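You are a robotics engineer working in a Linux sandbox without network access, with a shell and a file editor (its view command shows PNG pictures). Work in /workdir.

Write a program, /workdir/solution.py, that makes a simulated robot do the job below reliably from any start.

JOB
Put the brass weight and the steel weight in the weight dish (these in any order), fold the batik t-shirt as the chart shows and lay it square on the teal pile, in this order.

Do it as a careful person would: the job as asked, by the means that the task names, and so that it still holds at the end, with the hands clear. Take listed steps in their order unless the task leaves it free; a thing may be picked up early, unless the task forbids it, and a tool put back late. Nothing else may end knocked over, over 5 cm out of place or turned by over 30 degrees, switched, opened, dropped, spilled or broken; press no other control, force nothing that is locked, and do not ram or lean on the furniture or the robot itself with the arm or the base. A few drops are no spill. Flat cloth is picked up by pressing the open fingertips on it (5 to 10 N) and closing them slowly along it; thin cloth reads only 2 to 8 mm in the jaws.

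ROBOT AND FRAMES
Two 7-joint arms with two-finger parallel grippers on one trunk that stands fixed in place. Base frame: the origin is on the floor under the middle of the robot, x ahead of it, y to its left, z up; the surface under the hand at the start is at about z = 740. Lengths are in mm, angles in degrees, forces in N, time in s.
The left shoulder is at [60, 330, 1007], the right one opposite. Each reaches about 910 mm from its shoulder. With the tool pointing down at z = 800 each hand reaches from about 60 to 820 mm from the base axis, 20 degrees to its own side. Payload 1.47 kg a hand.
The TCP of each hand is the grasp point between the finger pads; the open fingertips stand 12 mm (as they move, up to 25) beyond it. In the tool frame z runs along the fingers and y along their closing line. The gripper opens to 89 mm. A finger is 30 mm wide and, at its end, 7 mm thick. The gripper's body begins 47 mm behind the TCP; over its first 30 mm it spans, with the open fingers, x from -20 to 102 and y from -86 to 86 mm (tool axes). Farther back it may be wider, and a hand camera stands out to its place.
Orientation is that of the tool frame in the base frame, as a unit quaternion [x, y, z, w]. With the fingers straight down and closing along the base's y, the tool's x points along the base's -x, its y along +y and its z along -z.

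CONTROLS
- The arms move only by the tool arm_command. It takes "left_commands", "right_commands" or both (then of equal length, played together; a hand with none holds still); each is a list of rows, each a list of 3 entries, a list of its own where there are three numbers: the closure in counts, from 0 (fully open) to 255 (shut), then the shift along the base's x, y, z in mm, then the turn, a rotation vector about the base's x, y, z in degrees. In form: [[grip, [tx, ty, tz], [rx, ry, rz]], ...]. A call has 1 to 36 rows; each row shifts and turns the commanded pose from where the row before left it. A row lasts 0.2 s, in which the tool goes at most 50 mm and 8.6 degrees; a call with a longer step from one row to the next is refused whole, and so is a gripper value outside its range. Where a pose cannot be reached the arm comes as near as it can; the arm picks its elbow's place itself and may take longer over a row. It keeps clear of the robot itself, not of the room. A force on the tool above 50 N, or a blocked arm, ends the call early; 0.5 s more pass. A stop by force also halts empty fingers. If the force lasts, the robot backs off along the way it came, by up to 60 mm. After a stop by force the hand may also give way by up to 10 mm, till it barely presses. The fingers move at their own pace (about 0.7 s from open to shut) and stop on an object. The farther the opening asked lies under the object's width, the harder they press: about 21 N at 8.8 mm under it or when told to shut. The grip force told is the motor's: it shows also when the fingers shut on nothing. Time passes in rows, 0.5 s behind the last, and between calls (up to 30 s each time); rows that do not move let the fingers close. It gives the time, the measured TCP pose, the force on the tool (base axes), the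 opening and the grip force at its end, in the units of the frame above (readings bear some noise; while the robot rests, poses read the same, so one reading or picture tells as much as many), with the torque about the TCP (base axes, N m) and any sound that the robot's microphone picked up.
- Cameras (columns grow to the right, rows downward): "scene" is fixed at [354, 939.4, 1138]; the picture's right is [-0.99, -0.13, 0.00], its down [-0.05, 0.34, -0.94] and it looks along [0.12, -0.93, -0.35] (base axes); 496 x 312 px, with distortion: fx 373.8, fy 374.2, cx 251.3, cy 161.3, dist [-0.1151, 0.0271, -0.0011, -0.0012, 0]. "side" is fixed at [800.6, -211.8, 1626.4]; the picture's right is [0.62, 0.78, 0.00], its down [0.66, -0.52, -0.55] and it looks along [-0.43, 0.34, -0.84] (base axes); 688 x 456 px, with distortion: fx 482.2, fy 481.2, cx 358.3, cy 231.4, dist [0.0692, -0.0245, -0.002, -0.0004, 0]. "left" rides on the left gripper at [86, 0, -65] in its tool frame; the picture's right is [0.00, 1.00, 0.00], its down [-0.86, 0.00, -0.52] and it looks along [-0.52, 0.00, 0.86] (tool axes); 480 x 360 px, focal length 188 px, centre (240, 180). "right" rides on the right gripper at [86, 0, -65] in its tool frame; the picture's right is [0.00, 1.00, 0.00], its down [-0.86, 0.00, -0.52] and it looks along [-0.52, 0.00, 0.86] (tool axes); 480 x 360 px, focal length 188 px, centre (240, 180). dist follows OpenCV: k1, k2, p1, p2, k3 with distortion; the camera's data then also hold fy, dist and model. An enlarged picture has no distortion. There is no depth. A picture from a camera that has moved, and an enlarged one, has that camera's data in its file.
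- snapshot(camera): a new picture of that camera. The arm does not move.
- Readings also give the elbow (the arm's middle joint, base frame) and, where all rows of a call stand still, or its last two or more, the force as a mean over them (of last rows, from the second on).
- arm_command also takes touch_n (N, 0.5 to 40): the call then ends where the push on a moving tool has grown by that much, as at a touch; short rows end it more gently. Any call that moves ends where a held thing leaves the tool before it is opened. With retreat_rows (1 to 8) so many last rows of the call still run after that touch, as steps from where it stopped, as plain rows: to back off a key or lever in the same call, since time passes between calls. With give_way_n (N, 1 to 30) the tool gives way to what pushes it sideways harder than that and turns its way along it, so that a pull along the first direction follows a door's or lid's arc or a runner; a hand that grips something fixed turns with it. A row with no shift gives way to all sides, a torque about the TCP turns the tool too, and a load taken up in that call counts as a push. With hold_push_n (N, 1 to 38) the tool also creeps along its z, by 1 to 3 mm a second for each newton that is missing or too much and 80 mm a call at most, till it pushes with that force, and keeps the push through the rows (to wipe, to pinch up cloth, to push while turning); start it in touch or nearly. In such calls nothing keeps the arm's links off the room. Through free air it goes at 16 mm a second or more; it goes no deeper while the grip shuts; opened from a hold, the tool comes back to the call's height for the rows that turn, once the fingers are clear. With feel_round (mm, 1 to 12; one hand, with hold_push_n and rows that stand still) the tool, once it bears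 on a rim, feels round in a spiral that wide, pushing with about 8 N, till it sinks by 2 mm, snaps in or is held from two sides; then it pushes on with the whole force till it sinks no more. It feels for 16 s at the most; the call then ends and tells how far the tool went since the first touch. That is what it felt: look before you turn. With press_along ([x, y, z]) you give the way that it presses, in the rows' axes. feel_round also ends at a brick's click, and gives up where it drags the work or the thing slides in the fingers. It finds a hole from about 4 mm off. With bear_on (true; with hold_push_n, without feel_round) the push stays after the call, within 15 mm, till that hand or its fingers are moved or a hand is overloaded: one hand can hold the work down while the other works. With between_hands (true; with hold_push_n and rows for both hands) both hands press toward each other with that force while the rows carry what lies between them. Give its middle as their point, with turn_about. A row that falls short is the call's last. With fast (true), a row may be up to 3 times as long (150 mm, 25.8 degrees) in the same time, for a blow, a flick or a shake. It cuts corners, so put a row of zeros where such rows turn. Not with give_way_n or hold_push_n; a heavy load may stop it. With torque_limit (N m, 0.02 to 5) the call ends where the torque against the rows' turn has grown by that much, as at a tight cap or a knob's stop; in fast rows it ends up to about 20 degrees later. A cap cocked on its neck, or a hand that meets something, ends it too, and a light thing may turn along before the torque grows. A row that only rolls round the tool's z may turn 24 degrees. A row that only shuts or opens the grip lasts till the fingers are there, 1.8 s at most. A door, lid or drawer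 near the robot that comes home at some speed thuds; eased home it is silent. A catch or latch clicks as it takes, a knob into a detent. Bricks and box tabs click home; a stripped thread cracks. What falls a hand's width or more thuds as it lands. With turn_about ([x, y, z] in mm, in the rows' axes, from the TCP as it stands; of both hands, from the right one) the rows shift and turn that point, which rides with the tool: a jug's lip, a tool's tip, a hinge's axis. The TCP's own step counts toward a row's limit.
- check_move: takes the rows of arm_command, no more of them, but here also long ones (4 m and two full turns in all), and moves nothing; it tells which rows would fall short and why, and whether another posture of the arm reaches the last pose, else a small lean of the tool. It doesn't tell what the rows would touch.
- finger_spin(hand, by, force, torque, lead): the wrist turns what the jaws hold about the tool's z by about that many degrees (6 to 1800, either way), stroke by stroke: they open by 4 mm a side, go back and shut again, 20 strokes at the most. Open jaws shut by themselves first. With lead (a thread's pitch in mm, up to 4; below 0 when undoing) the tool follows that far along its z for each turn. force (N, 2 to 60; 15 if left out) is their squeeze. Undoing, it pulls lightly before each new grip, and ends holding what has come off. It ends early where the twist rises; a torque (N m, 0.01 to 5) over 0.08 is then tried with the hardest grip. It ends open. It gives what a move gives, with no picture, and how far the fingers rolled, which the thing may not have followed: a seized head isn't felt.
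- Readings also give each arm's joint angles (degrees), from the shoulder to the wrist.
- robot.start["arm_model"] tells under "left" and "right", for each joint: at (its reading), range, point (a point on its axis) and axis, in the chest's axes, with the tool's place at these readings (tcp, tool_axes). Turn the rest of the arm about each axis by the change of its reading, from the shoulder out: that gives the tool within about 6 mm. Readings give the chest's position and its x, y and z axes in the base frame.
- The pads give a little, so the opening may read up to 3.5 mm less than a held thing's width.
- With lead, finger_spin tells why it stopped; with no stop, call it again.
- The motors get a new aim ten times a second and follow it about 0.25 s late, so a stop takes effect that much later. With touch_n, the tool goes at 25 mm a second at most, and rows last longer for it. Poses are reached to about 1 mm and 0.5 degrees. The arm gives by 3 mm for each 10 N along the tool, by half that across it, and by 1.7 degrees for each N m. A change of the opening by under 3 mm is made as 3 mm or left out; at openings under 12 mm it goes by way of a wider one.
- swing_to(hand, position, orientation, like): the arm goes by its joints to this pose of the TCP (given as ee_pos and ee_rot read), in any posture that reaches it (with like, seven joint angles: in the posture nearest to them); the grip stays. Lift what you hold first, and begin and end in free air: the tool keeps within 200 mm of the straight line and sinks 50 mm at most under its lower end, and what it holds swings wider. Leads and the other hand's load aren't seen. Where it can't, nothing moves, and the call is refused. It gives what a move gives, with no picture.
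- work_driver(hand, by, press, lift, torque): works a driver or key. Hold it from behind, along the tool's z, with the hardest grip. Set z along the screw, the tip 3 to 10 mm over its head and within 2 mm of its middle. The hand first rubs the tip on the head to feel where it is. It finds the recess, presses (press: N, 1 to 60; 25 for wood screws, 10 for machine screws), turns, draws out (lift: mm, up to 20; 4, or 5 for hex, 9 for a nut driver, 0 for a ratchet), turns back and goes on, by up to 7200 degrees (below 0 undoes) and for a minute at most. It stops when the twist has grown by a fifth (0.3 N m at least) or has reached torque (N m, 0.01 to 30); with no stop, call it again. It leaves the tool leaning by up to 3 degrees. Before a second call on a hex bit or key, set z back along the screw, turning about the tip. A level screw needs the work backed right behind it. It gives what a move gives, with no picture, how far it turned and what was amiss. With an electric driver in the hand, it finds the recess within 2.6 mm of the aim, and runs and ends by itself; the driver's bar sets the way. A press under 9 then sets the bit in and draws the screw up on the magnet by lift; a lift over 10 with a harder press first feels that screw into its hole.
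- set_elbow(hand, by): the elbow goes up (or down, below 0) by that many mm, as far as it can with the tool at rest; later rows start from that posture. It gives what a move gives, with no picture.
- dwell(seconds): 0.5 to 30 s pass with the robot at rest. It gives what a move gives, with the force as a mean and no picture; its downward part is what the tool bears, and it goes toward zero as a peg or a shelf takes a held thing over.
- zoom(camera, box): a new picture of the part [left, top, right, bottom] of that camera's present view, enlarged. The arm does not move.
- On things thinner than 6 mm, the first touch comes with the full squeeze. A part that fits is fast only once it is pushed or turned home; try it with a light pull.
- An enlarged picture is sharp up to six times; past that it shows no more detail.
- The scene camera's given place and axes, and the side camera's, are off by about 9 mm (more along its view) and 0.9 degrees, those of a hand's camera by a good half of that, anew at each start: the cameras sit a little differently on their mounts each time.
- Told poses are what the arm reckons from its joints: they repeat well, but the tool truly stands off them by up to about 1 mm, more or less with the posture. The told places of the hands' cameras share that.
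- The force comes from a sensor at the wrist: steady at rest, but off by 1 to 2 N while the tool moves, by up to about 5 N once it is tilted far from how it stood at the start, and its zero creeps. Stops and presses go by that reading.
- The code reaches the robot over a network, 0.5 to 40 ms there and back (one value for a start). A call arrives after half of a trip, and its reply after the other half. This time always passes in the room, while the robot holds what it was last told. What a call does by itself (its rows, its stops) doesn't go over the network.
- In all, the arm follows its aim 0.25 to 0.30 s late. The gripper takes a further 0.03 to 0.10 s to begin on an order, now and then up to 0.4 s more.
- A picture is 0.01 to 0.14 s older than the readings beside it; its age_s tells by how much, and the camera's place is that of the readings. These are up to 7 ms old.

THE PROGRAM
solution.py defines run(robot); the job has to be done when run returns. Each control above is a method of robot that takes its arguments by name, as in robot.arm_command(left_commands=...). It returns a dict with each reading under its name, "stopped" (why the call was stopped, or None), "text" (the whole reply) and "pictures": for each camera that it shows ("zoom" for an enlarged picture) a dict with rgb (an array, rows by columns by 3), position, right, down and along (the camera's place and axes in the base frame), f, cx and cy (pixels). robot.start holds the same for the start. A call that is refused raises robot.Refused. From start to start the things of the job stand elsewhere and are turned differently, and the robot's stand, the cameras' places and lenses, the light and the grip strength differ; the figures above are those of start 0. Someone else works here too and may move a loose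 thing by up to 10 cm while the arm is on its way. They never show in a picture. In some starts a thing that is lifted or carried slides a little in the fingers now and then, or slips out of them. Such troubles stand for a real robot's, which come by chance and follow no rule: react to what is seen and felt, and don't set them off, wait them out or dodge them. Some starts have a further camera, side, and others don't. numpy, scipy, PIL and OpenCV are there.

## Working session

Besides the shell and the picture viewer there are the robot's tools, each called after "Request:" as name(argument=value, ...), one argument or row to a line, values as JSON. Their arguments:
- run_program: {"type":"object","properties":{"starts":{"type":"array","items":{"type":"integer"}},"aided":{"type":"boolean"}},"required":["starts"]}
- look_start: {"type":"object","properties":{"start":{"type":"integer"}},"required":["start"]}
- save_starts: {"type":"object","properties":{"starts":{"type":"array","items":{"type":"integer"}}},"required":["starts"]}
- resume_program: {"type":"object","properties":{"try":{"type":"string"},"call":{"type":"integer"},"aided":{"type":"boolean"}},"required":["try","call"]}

Start 0 reads:
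time: 0.0
left_ee_pos: [491.8, 389.1, 1031.6]
left_ee_rot: [0.0, 1.0, 0.0, 0.0]
left_force: [0.0, 0.0, 0.0]
left_moment: [0.0, 0.0, 0.0]
left_opening: 88.8
left_finger_force: 0.1
left_joint angles: [-81.4, -22.0, 63.5, 114.5, 20.1, 76.5, 155.5]
left_elbow: [93.1, 236.1, 1287.0]
right_ee_pos: [457.9, -66.4, 1028.4]
right_ee_rot: [-0.001, 1.0, 0.0, 0.0]
right_force: [0.0, 0.0, 0.0]
right_moment: [0.0, 0.0, 0.0]
right_opening: 88.8
right_finger_force: 0.2
right_joint angles: [28.3, -0.3, 5.2, 107.2, 0.1, 73.1, -146.6]
right_elbow: [102.2, -302.0, 1299.9]
chest position: [-0.1, 0.0, 1006.9]
chest axes: [[1.0, 0.0004, 0.0], [-0.0004, 1.0, 0.0], [0.0, 0.0, 1.0]]
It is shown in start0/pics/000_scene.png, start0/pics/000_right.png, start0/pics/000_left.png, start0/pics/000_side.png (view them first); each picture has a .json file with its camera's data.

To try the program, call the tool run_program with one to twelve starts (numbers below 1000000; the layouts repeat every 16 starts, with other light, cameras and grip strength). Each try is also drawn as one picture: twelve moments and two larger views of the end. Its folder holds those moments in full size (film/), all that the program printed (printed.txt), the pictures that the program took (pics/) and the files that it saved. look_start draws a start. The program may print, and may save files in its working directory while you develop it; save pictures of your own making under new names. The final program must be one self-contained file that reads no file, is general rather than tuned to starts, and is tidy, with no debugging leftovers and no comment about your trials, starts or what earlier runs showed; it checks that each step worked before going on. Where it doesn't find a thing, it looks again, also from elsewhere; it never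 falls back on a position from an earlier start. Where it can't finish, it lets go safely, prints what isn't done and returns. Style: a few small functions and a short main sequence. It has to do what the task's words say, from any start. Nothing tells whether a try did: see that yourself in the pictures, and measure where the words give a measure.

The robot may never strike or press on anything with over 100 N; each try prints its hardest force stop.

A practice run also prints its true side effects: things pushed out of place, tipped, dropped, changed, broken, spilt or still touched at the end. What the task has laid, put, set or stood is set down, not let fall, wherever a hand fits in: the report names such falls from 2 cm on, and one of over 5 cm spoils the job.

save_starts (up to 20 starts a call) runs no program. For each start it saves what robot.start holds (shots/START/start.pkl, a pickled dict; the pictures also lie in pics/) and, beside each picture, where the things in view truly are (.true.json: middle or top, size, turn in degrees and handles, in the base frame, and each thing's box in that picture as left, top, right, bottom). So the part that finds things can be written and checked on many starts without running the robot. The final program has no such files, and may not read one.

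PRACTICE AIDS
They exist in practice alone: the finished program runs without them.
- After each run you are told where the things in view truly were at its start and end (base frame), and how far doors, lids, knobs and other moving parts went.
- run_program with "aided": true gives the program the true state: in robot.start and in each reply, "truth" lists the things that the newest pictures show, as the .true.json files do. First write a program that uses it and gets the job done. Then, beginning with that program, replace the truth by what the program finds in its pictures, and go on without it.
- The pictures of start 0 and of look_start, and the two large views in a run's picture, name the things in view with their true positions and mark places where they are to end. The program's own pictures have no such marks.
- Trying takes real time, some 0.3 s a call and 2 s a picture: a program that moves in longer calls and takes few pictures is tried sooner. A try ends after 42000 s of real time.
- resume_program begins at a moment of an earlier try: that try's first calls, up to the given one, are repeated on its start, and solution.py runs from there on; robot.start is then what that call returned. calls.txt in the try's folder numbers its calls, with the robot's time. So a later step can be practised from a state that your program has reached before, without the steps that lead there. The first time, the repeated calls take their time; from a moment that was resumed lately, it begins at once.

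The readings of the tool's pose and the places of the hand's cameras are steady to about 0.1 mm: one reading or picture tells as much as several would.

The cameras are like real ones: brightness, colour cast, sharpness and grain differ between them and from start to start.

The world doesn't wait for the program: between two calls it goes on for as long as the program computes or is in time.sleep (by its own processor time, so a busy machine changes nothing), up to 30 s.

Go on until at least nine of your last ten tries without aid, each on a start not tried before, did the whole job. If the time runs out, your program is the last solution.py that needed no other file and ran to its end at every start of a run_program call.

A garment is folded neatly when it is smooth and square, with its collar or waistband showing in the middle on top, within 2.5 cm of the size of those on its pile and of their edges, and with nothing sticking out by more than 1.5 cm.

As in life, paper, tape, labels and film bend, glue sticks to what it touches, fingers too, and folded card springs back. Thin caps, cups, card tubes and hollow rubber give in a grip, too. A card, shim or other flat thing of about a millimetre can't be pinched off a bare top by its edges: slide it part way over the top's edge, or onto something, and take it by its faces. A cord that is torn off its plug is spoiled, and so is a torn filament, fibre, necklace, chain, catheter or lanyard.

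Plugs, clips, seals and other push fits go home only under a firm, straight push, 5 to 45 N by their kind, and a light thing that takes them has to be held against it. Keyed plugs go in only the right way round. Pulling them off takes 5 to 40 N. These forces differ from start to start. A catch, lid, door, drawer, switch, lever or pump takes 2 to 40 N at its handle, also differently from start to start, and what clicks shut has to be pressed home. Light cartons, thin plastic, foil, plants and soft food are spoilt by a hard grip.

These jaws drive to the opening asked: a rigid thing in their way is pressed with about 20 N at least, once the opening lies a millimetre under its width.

```bash
cd /workdir; ls -laR . | head -50; cat start0/pics/*.json; nproc; free -g; python3 -V; python3 -c "import cv2, scipy, numpy; print(cv2.__version__, scipy.__version__, numpy.__version__)"; pip list 2>/dev/null
```

```text
.:
total 16
drwxr-xr-x  4 agent agent 4096 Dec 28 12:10 .
drwxr-xr-x 22 root  root  4096 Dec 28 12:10 ..
drwxr-xr-x  2 agent agent 4096 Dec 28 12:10 pics
drwxr-xr-x  3 agent agent 4096 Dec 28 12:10 start0

./pics:
total 8
drwxr-xr-x 2 agent agent 4096 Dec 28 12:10 .
drwxr-xr-x 4 agent agent 4096 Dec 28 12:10 ..

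./start0:
total 12
drwxr-xr-x 3 agent agent 4096 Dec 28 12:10 .
drwxr-xr-x 4 agent agent 4096 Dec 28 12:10 ..
drwxr-xr-x 2 agent agent 4096 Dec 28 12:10 pics

./start0/pics:
total 1164
drwxr-xr-x 2 agent agent   4096 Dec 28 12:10 .
drwxr-xr-x 3 agent agent   4096 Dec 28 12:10 ..
-rw-r--r-- 1 agent agent    193 Jan  1  1970 000_left.json
-rw-r--r-- 1 agent agent 218049 Jan  1  1970 000_left.png
-rw-r--r-- 1 agent agent    192 Jan  1  1970 000_right.json
-rw-r--r-- 1 agent agent 256806 Jan  1  1970 000_right.png
-rw-r--r-- 1 agent agent    277 Jan  1  1970 000_scene.json
-rw-r--r-- 1 agent agent 239174 Jan  1  1970 000_scene.png
-rw-r--r-- 1 agent agent    273 Jan  1  1970 000_side.json
-rw-r--r-- 1 agent agent 444425 Jan  1  1970 000_side.png
{"position": [405.5, 388.6, 1096.6], "right": [0.0004, 1.0, 0.0005], "down": [0.8563, -0.0006, 0.5165], "along": [0.5165, 0.0003, -0.8563], "f": 188.2, "cx": 240.0, "cy": 180.0, "age_s": 0.023}{"position": [371.3, -66.6, 1092.2], "right": [-0.0007, 1.0, 0.0007], "down": [0.8565, 0.0003, 0.5162], "along": [0.5162, 0.001, -0.8565], "f": 188.2, "cx": 240.0, "cy": 180.0, "age_s": 0.024}{"position": [354.0, 939.4, 1138.0], "right": [-0.9911, -0.1329, 0.0], "down": [-0.0462, 0.3444, -0.9377], "along": [0.1246, -0.9294, -0.3474], "f": 373.8, "cx": 251.3, "cy": 161.3, "fy": 374.2, "dist": [-0.1151, 0.0271, -0.0011, -0.0012, 0], "model": "radial", "age_s": 0.048}{"position": [800.6, -211.8, 1626.4], "right": [0.6218, 0.7832, 0.0], "down": [0.6553, -0.5202, -0.5477], "along": [-0.429, 0.3405, -0.8367], "f": 482.2, "cx": 358.3, "cy": 231.4, "fy": 481.2, "dist": [0.0692, -0.0245, -0.002, -0.0004, 0], "model": "radial", "age_s": 0.05}2
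               total        used        free      shared  buff/cache   available
Mem:               3           0           3           0           0           3
Swap:              0           0           0
Python 3.13.15
4.12.0 1.16.1 2.3.5
```

View /workdir/start0/pics/000_scene.png

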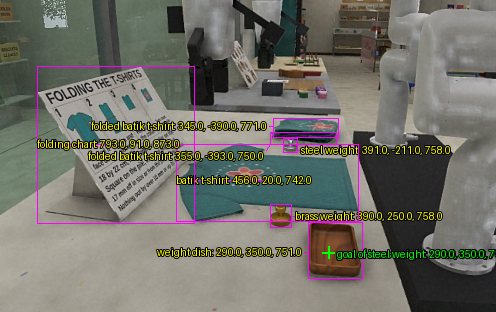

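View /workdir/start0/pics/000_side.png

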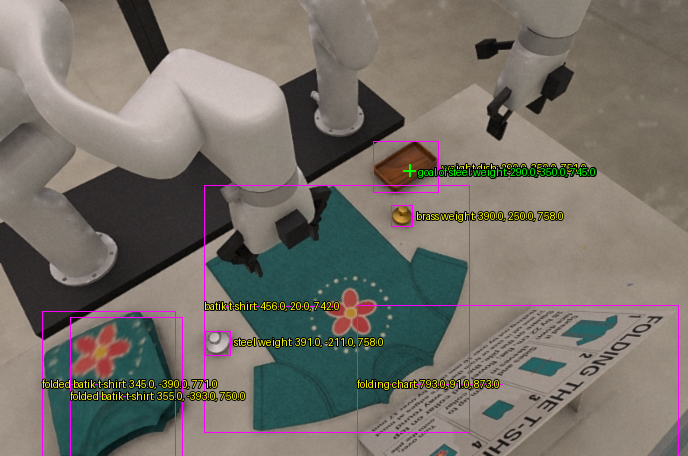

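View /workdir/start0/pics/000_left.png

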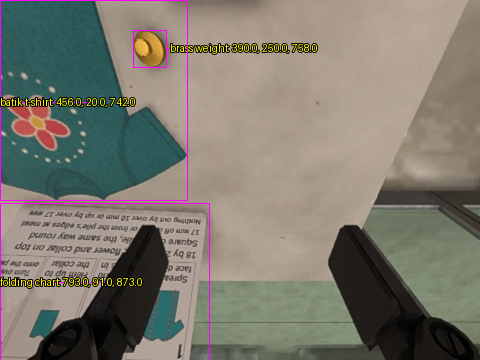

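View /workdir/start0/pics/000_right.png

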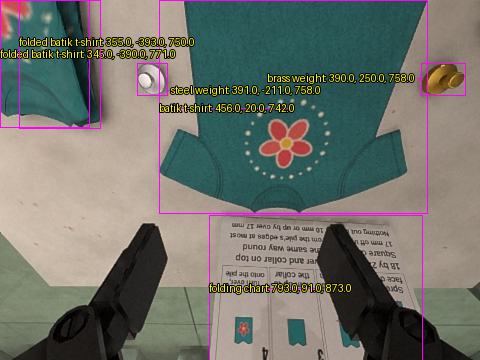

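Request:
save_starts(
  starts=[0,1,2,3,4,5,6,7,8,9,10,11,12,13,14,15],
)

```text
shots/0: start.pkl, pics/000_scene.true.json, pics/000_right.true.json, pics/000_left.true.json, pics/000_side.true.json
shots/1: start.pkl, pics/000_scene.true.json, pics/000_right.true.json, pics/000_left.true.json, pics/000_side.true.json
shots/2: start.pkl, pics/000_scene.true.json, pics/000_right.true.json, pics/000_left.true.json, pics/000_side.true.json
shots/3: start.pkl, pics/000_scene.true.json, pics/000_right.true.json, pics/000_left.true.json, pics/000_side.true.json
shots/4: start.pkl, pics/000_scene.true.json, pics/000_right.true.json, pics/000_left.true.json, pics/000_side.true.json
shots/5: start.pkl, pics/000_scene.true.json, pics/000_right.true.json, pics/000_left.true.json, pics/000_side.true.json
shots/6: start.pkl, pics/000_scene.true.json, pics/000_right.true.json, pics/000_left.true.json, pics/000_side.true.json
shots/7: start.pkl, pics/000_scene.true.json, pics/000_right.true.json, pics/000_left.true.json, pics/000_side.true.json
shots/8: start.pkl, pics/000_scene.true.json, pics/000_right.true.json, pics/000_left.true.json, pics/000_side.true.json
shots/9: start.pkl, pics/000_scene.true.json, pics/000_right.true.json, pics/000_left.true.json, pics/000_side.true.json
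shots/10: start.pkl, pics/000_scene.true.json, pics/000_right.true.json, pics/000_left.true.json, pics/000_side.true.json
shots/11: start.pkl, pics/000_scene.true.json, pics/000_right.true.json, pics/000_left.true.json, pics/000_side.true.json
shots/12: start.pkl, pics/000_scene.true.json, pics/000_right.true.json, pics/000_left.true.json, pics/000_side.true.json
shots/13: start.pkl, pics/000_scene.true.json, pics/000_right.true.json, pics/000_left.true.json, pics/000_side.true.json
shots/14: start.pkl, pics/000_scene.true.json, pics/000_right.true.json, pics/000_left.true.json, pics/000_side.true.json
shots/15: start.pkl, pics/000_scene.true.json, pics/000_right.true.json, pics/000_left.true.json, pics/000_side.true.json
```

```bash
cd /workdir; cat > solution.py <<'EOF'
from PIL import Image
def run(robot):
    for k,v in robot.start.items():
        if k!='pictures': print(k, v)
    r = robot.zoom(camera='scene', box=[30,60,200,230])
    print(r['text'])
    r = robot.zoom(camera='side', box=[350,290,688,456])
    r = robot.zoom(camera='right', box=[200,210,430,360])
    r = robot.zoom(camera='right', box=[150,0,430,220])
    r = robot.zoom(camera='side', box=[30,290,200,456])
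    r = robot.zoom(camera='scene', box=[260,100,360,160])
    print(r['pictures']['zoom']['rgb'].shape, {k:v for k,v in r['pictures']['zoom'].items() if k!='rgb'})
    print(dir(robot))
EOF
```

```text
(no output)
```

Request:
run_program(
  starts=[0],
  aided=true,
)

```text
start 0: the program ran to its end; ended at 0 s after 6 calls; force stops 0; side effects: none; picture: runs/002_start0/film.png
truly, at the start (base frame, mm): brass weight middle [390.0, 250.0, 758.0], turned -77.0 degrees; weight dish top [290.0, 350.0, 745.0], turned -90.0 degrees; steel weight middle [391.0, -211.0, 758.0], turned -109.0 degrees; batik t-shirt middle [456.0, 20.0, 742.0], its own corners (two of the hem, then the upper outer ends) [[224.0, 187.0, 742.0], [225.0, -146.0, 744.0], [571.0, -232.0, 743.0], [571.0, 273.0, 743.0]], the middle of its top edge [659.0, 20.0, 742.0], 100% lying open; weight dish middle [290.0, 350.0, 751.0], turned -90.0 degrees; folding chart middle [793.0, 91.0, 873.0], turned -94.0 degrees; folded batik t-shirt middle [345.0, -390.0, 771.0], turned -100.0 degrees; folded batik t-shirt middle [355.0, -393.0, 750.0], turned -103.0 degrees
truly, at the end (base frame, mm): brass weight middle [390.0, 250.0, 758.0], turned -77.0 degrees; weight dish top [290.0, 350.0, 745.0], turned -90.0 degrees; steel weight middle [391.0, -211.0, 758.0], turned -109.0 degrees; batik t-shirt middle [456.0, 20.0, 742.0], its own corners (two of the hem, then the upper outer ends) [[224.0, 187.0, 742.0], [225.0, -146.0, 744.0], [571.0, -232.0, 743.0], [571.0, 273.0, 743.0]], the middle of its top edge [659.0, 20.0, 742.0], 100% lying open; weight dish middle [290.0, 350.0, 751.0], turned -90.0 degrees; folding chart middle [793.0, 91.0, 873.0], turned -94.0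 degrees; folded batik t-shirt middle [345.0, -390.0, 771.0], turned -100.0 degrees; folded batik t-shirt middle [355.0, -393.0, 750.0], turned -103.0 degrees
 'folded batik t-shirt', 'centre': [345.0, -390.0, 771.0], 'size': [189.0, 229.0, 21.0], 'yaw': -100.0, 'tilt': 0, 'foot_top_z': [761.0, 782.0]}, {'name': 'folded batik t-shirt', 'centre': [355.0, -393.0, 750.0], 'size': [189.0, 229.0, 21.0], 'yaw': -103.0, 'tilt': 0, 'foot_top_z': [738.0, 762.0]}]
arm_model {'left': {'at': [-81.37, -21.99, 63.48, 114.53, 20.14, 76.5, 155.49], 'range': [[-175.0, 175.0], [-116.0, 118.0], [-175.0, 175.0], [-3.0, 181.0], [-175.0, 175.0], [-95.0, 178.0], [-175.0, 175.0]], 'point': [[60.0, 330.0, 0.0], [60.0, 330.0, 0.0], [43.5, 221.5, 271.7], [93.2, 236.0, 280.5], [422.7, 357.1, 271.4], [422.7, 357.1, 271.4], [491.9, 388.7, 174.5]], 'axis': [[0.0, 0.0, -1.0], [-0.9887, 0.15, 0.0], [0.0562, 0.3702, -0.9273], [-0.3169, 0.8873, 0.335], [-0.8846, -0.4039, 0.2329], [-0.4153, 0.9097, 0.0002], [-0.0003, -0.0004, 1.0]], 'slides': [False, False, False, False, False, False, False], 'tcp': [492.0, 388.7, 24.7], 'tool_axes': [[-1.0, -0.0005, -0.0003], [-0.0005, 1.0, 0.0004], [0.0003, 0.0004, -1.0]]}, 'right': {'at': [28.26, -0.33, 5.24, 107.19, 0.05, 73.13, -146.6], 'range': [[-175.0, 175.0], [-116.0, 118.0], [-175.0, 175.0], [-3.0, 181.0], [-175.0, 175.0], [-95.0, 178.0], [-175.0, 175.0]], 'point': [[60.0, -330.0, 0.0], [60.0, -330.0, 0.0], [58.5, -330.8, 293.0], [102.3, -301.8, 293.3], [394.4, -108.5, 268.2], [394.4, -108.5, 268.2], [457.8, -66.6, 171.2]], 'axis': [[0.0, 0.0, 1.0], [-0.4735, 0.8808, 0.0], [-0.0051, -0.0027, 1.0], [-0.5519, 0.8339, -0.0005], [0.7982, 0.528, -0.29], [-0.5517, 0.8341, 0.0004], [0.0, 0.0005, -1.0]], 'slides': [False, False, False, False, False, False, False], 'tcp':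 [457.8, -66.5, 21.4], 'tool_axes': [[-1.0, -0.0013, 0.0], [-0.0013, 1.0, 0.0005], [0.0, 0.0005, -1.0]]}}
1.75 times; it has an f, cx and cy of its own
(312, 496, 3) {'position': array([ 354. ,  939.4, 1138. ]), 'right': array([-0.9911, -0.1329,  0.    ]), 'down': array([-0.0462,  0.3444, -0.9377]), 'along': array([ 0.1246, -0.9294, -0.3474]), 'f': 1826.5, 'cx': -42.6, 'cy': 310.2, 'age_s': 0.025}
['Refused', '__class__', '__delattr__', '__dict__', '__dir__', '__doc__', '__eq__', '__firstlineno__', '__format__', '__ge__', '__getattr__', '__getattribute__', '__getstate__', '__gt__', '__hash__', '__init__', '__init_subclass__', '__le__', '__lt__', '__module__', '__ne__', '__new__', '__reduce__', '__reduce_ex__', '__repr__', '__setattr__', '__sizeof__', '__static_attributes__', '__str__', '__subclasshook__', '__weakref__', '_answer', '_n', 'start']
```

```bash
cd /workdir; ls -R runs | head -50; cat runs/002_start0/printed.txt | cut -c1-2500; cat runs/002_start0/calls.txt; cat shots/0/pics/000_side.true.json
```

```text
runs:
002_start0

runs/002_start0:
calls.txt
film
film.png
pics
printed.txt
solution.py

runs/002_start0/film:
00_0s.png
01_0s.png
02_0s.png
03_0s.png
04_0s.png
05_0s.png
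06_0s.png
07_0s.png
08_0s.png
09_0s.png
10_0s.png
11_0s.png

runs/002_start0/pics:
000_left.json
000_left.png
000_right.json
000_right.png
000_scene.json
000_scene.png
000_side.json
000_side.png
001_zoom.json
001_zoom.png
002_zoom.json
002_zoom.png
003_zoom.json
003_zoom.png
004_zoom.json
004_zoom.png
005_zoom.json
005_zoom.png
006_zoom.json
006_zoom.png
stopped None
text time: 0.0
left_ee_pos: [491.8, 389.1, 1031.6]
left_ee_rot: [0.0, 1.0, 0.0, 0.0]
left_force: [0.0, 0.0, 0.0]
left_moment: [0.0, 0.0, 0.0]
left_opening: 88.8
left_finger_force: 0.1
left_joint angles: [-81.4, -22.0, 63.5, 114.5, 20.1, 76.5, 155.5]
left_elbow: [93.1, 236.1, 1287.0]
right_ee_pos: [457.9, -66.4, 1028.4]
right_ee_rot: [-0.001, 1.0, 0.0, 0.0]
right_force: [0.0, 0.0, 0.0]
right_moment: [0.0, 0.0, 0.0]
right_opening: 88.8
right_finger_force: 0.2
right_joint angles: [28.3, -0.3, 5.2, 107.2, 0.1, 73.1, -146.6]
right_elbow: [102.2, -302.0, 1299.9]
chest position: [-0.1, 0.0, 1006.9]
chest axes: [[1.0, 0.0004, 0.0], [-0.0004, 1.0, 0.0], [0.0, 0.0, 1.0]]
time 0.0
left_ee_pos [491.8, 389.1, 1031.6]
left_ee_rot [0.0, 1.0, 0.0, 0.0]
left_force [0.0, 0.0, 0.0]
left_moment [0.0, 0.0, 0.0]
left_opening 88.8
left_finger_force 0.1
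left_joint angles [-81.4, -22.0, 63.5, 114.5, 20.1, 76.5, 155.5]
left_elbow [93.1, 236.1, 1287.0]
right_ee_pos [457.9, -66.4, 1028.4]
right_ee_rot [-0.001, 1.0, 0.0, 0.0]
right_force [0.0, 0.0, 0.0]
right_moment [0.0, 0.0, 0.0]
right_opening 88.8
right_finger_force 0.2
right_joint angles [28.3, -0.3, 5.2, 107.2, 0.1, 73.1, -146.6]
right_elbow [102.2, -302.0, 1299.9]
chest position [-0.1, 0.0, 1006.9]
chest axes [[1.0, 0.0004, 0.0], [-0.0004, 1.0, 0.0], [0.0, 0.0, 1.0]]
truth [{'name': 'brass weight', 'centre': [390.0, 250.0, 758.0], 'size': [44.0, 44.0, 36.0], 'yaw': -77.0, 'tilt': 0, 'foot_top_z': [740.0, 776.0]}, {'name': 'weight dish', 'top': [290.0, 350.0, 745.0], 'size': [124.0, 70.0], 'yaw': -90.0}, {'name': 'steel weight', 'centre': [391.0, -211.0, 758.0], 'size': [44.0, 44.0, 36.0], 'yaw': -109.0, 'tilt': 0, 'foot_top_z': [740.0, 776.0]}, {'name': 'batik t-shirt', 'centre': [456.0, 20.0, 742.0], 'corners': [[224.0, 187.0, 742.0], [225.0, -146.0, 744.0], [571.0, -232.0, 743.0], [571.0, 273.0, 743.0]], 'top_z': 747.0, 'own_corners': [[224.0, 187.0, 742.0], [225.0, -146.0, 744.0], [571.0, -232.0, 743.0], [571.0, 273.0, 743.0]], 'lies_open': 1.0, 'neck': [659.0, 20.0, 742.0]}, {'name': 'weight dish', 'centre': [290.0, 350.0, 751.0], 'size': [140.0, 85.0, 22.0], 'yaw': -90.0, 'tilt': 0, 'foot_top_z': [740.0, 762.0]}, {'name': 'folding chart', 'centre': [793.0, 91.0, 873.0], 'size': [420.0, 193.0, 265.0], 'yaw': -94.0, 'tilt': 0, 'foot_top_z': [740.0, 1005.0]}, {'name': 'folded batik t-shirt', 'centre': [345.0, -390.0, 771.0], 'size': [189.0, 229.0, 21.0], 'yaw': -100.0, 'tilt': 0, 'foot_top_z': [761.0, 782.0]}, {'name': 'folded batik t-shirt', 'centre': [355.0, -393.0, 750.0], 'size': [189.0, 229.0, 21.0], 'yaw': -103.0, 'tilt': 0, 'foot_top_z': [738.0, 762.0]}]
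arm_model {'left': {'at': [-81.37, -21.99, 63.48, 114.53, 20.14, 76.5, 155.49], 'range': [[-175.0, 175.0], [-116.0, 118.0], [-175.0, 175.0], [-3.0, 181.0], [-175.0, 175.0], [-95.0, 178.0], [-175.0, 175.0]], 'point': [[60.0, 330.0, 0.0], [60.0, 330.0, 0.0], [43.5, 221.5, 271.7], [93.2, 236.0, 280.5], [422.7, 357.1, 271.4], [422.7, 357.1, 271.4], [491.9, 388.7, 174.5]], 'axis': [[0.0, 0.0, -1.0], [-0.9887, 0.15, 0.0], [0.0562, 0.3702, -0.9273], [-0.3169, 0.8873, 0.335], [-0.8846, -0.4039, 0.2329], [-0.4153, 0.9097, 0.0002], [-0.0003, -0.0004, 1.0]], 'slides': [False, False, False, False, False, False, False], 'tcp': [492.0, 388.7, 24.7], 'tool_axes': [[-1.0, -0.0005, -0.0003], [-0.0005, 1.0, 0.0004], [0.0003, 0.0004, -1.0]]}, 'right': {'at': [28.26, -0.33, 5.24, 107.19, 0.05, 73.13, -146.6], 'range': [[-175.0, 175.0], [-116.0, 118.0], [-175.0, 175.0], [-3.0, 181.0], [-175.0, 175.0], [-95.0, 178.0], [-175.0, 175.0]], 'point': [[60.0, -330.0, 0.0], [60.0, -330.0, 0.0], [58.5, -330.8, 293.0], [102.3, -301.8, 293.3], [394.4, -108.5, 268.2], [394.4, -108.5, 268.2], [457.8, -66.6, 171.2]], 'axis': [[0.0, 0.0, 1.0], [-0.4735, 0.8808, 0.0], [-0.0051, -0.0027, 1.0], [-0.5519, 0.8339, -0.0005], [0.7982, 0.528, -0.29], [-0.5517, 0.8341, 0.0004], [0.0, 0.0005, -1.0]], 'slides': [False, False, False, False, False, False, False], 'tcp': [457.8, -66.5, 21.4], 'tool_axes': [[-1.0, -0.0013, 0.0], [-0.0013, 1.0, 0.0005], [0.0, 0.0005, -1.0]]}}
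1.75 times; it has an f, cx and cy of its own
(312, 496, 3) {'position': array([ 354. ,  939.4, 1138. ]), 'right': array([-0.9911, -0.1329,  0.    ]), 'down': array([-0.0462,  0.3444, -0.9377]), 'along': array([ 0.1246, -0.9294, -0.3474]), 'f': 1826.5, 'cx': -42.6, 'cy': 310.2, 'age_s': 0.025}
['Refused', '__class__', '__delattr__', '__dict__', '__dir__', '__doc__', '__eq__', '__firstlineno__', '__format__', '__ge__', '__getattr__', '__getattribute__', '__getstate__', '__gt__', '__hash__', '__init__', '__init_subclass__', '__le__', '__lt__', '__module__', '__ne__', '__new__', '__reduce__', '__reduce_ex__', '__repr__', '__setattr__', '__sizeof__', '__static_attributes__', '__str__', '__subclasshook__', '__weakref__', '_answer', '_n', 'start']
1 0.0 s zoom
2 0.1 s zoom
3 0.1 s zoom
4 0.1 s zoom
5 0.1 s zoom
6 0.1 s zoom
{"time_s": 0.0, "things": [{"name": "brass weight", "centre": [390.0, 250.0, 758.0], "size": [44.0, 44.0, 36.0], "yaw": -77.0, "tilt": 0, "foot_top_z": [740.0, 776.0], "box": [391, 205, 412, 226]}, {"name": "weight dish", "top": [290.0, 350.0, 745.0], "size": [124.0, 70.0], "yaw": -90.0}, {"name": "steel weight", "centre": [391.0, -211.0, 758.0], "size": [44.0, 44.0, 36.0], "yaw": -109.0, "tilt": 0, "foot_top_z": [740.0, 776.0], "box": [205, 331, 230, 355]}, {"name": "batik t-shirt", "centre": [456.0, 20.0, 742.0], "corners": [[224.0, 187.0, 742.0], [225.0, -146.0, 744.0], [571.0, -232.0, 743.0], [571.0, 273.0, 743.0]], "top_z": 747.0, "own_corners": [[224.0, 187.0, 742.0], [225.0, -146.0, 744.0], [571.0, -232.0, 743.0], [571.0, 273.0, 743.0]], "lies_open": 1.0, "neck": [659.0, 20.0, 742.0], "box": [204, 185, 469, 432]}, {"name": "weight dish", "centre": [290.0, 350.0, 751.0], "size": [140.0, 85.0, 22.0], "yaw": -90.0, "tilt": 0, "foot_top_z": [740.0, 762.0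], "box": [373, 141, 438, 192]}, {"name": "folding chart", "centre": [793.0, 91.0, 873.0], "size": [420.0, 193.0, 265.0], "yaw": -94.0, "tilt": 0, "foot_top_z": [740.0, 1005.0], "box": [357, 305, 678, 466]}, {"name": "folded batik t-shirt", "centre": [345.0, -390.0, 771.0], "size": [189.0, 229.0, 21.0], "yaw": -100.0, "tilt": 0, "foot_top_z": [761.0, 782.0], "box": [42, 311, 175, 462]}, {"name": "folded batik t-shirt", "centre": [355.0, -393.0, 750.0], "size": [189.0, 229.0, 21.0], "yaw": -103.0, "tilt": 0, "foot_top_z": [738.0, 762.0], "box": [70, 317, 182, 463]}]}
```

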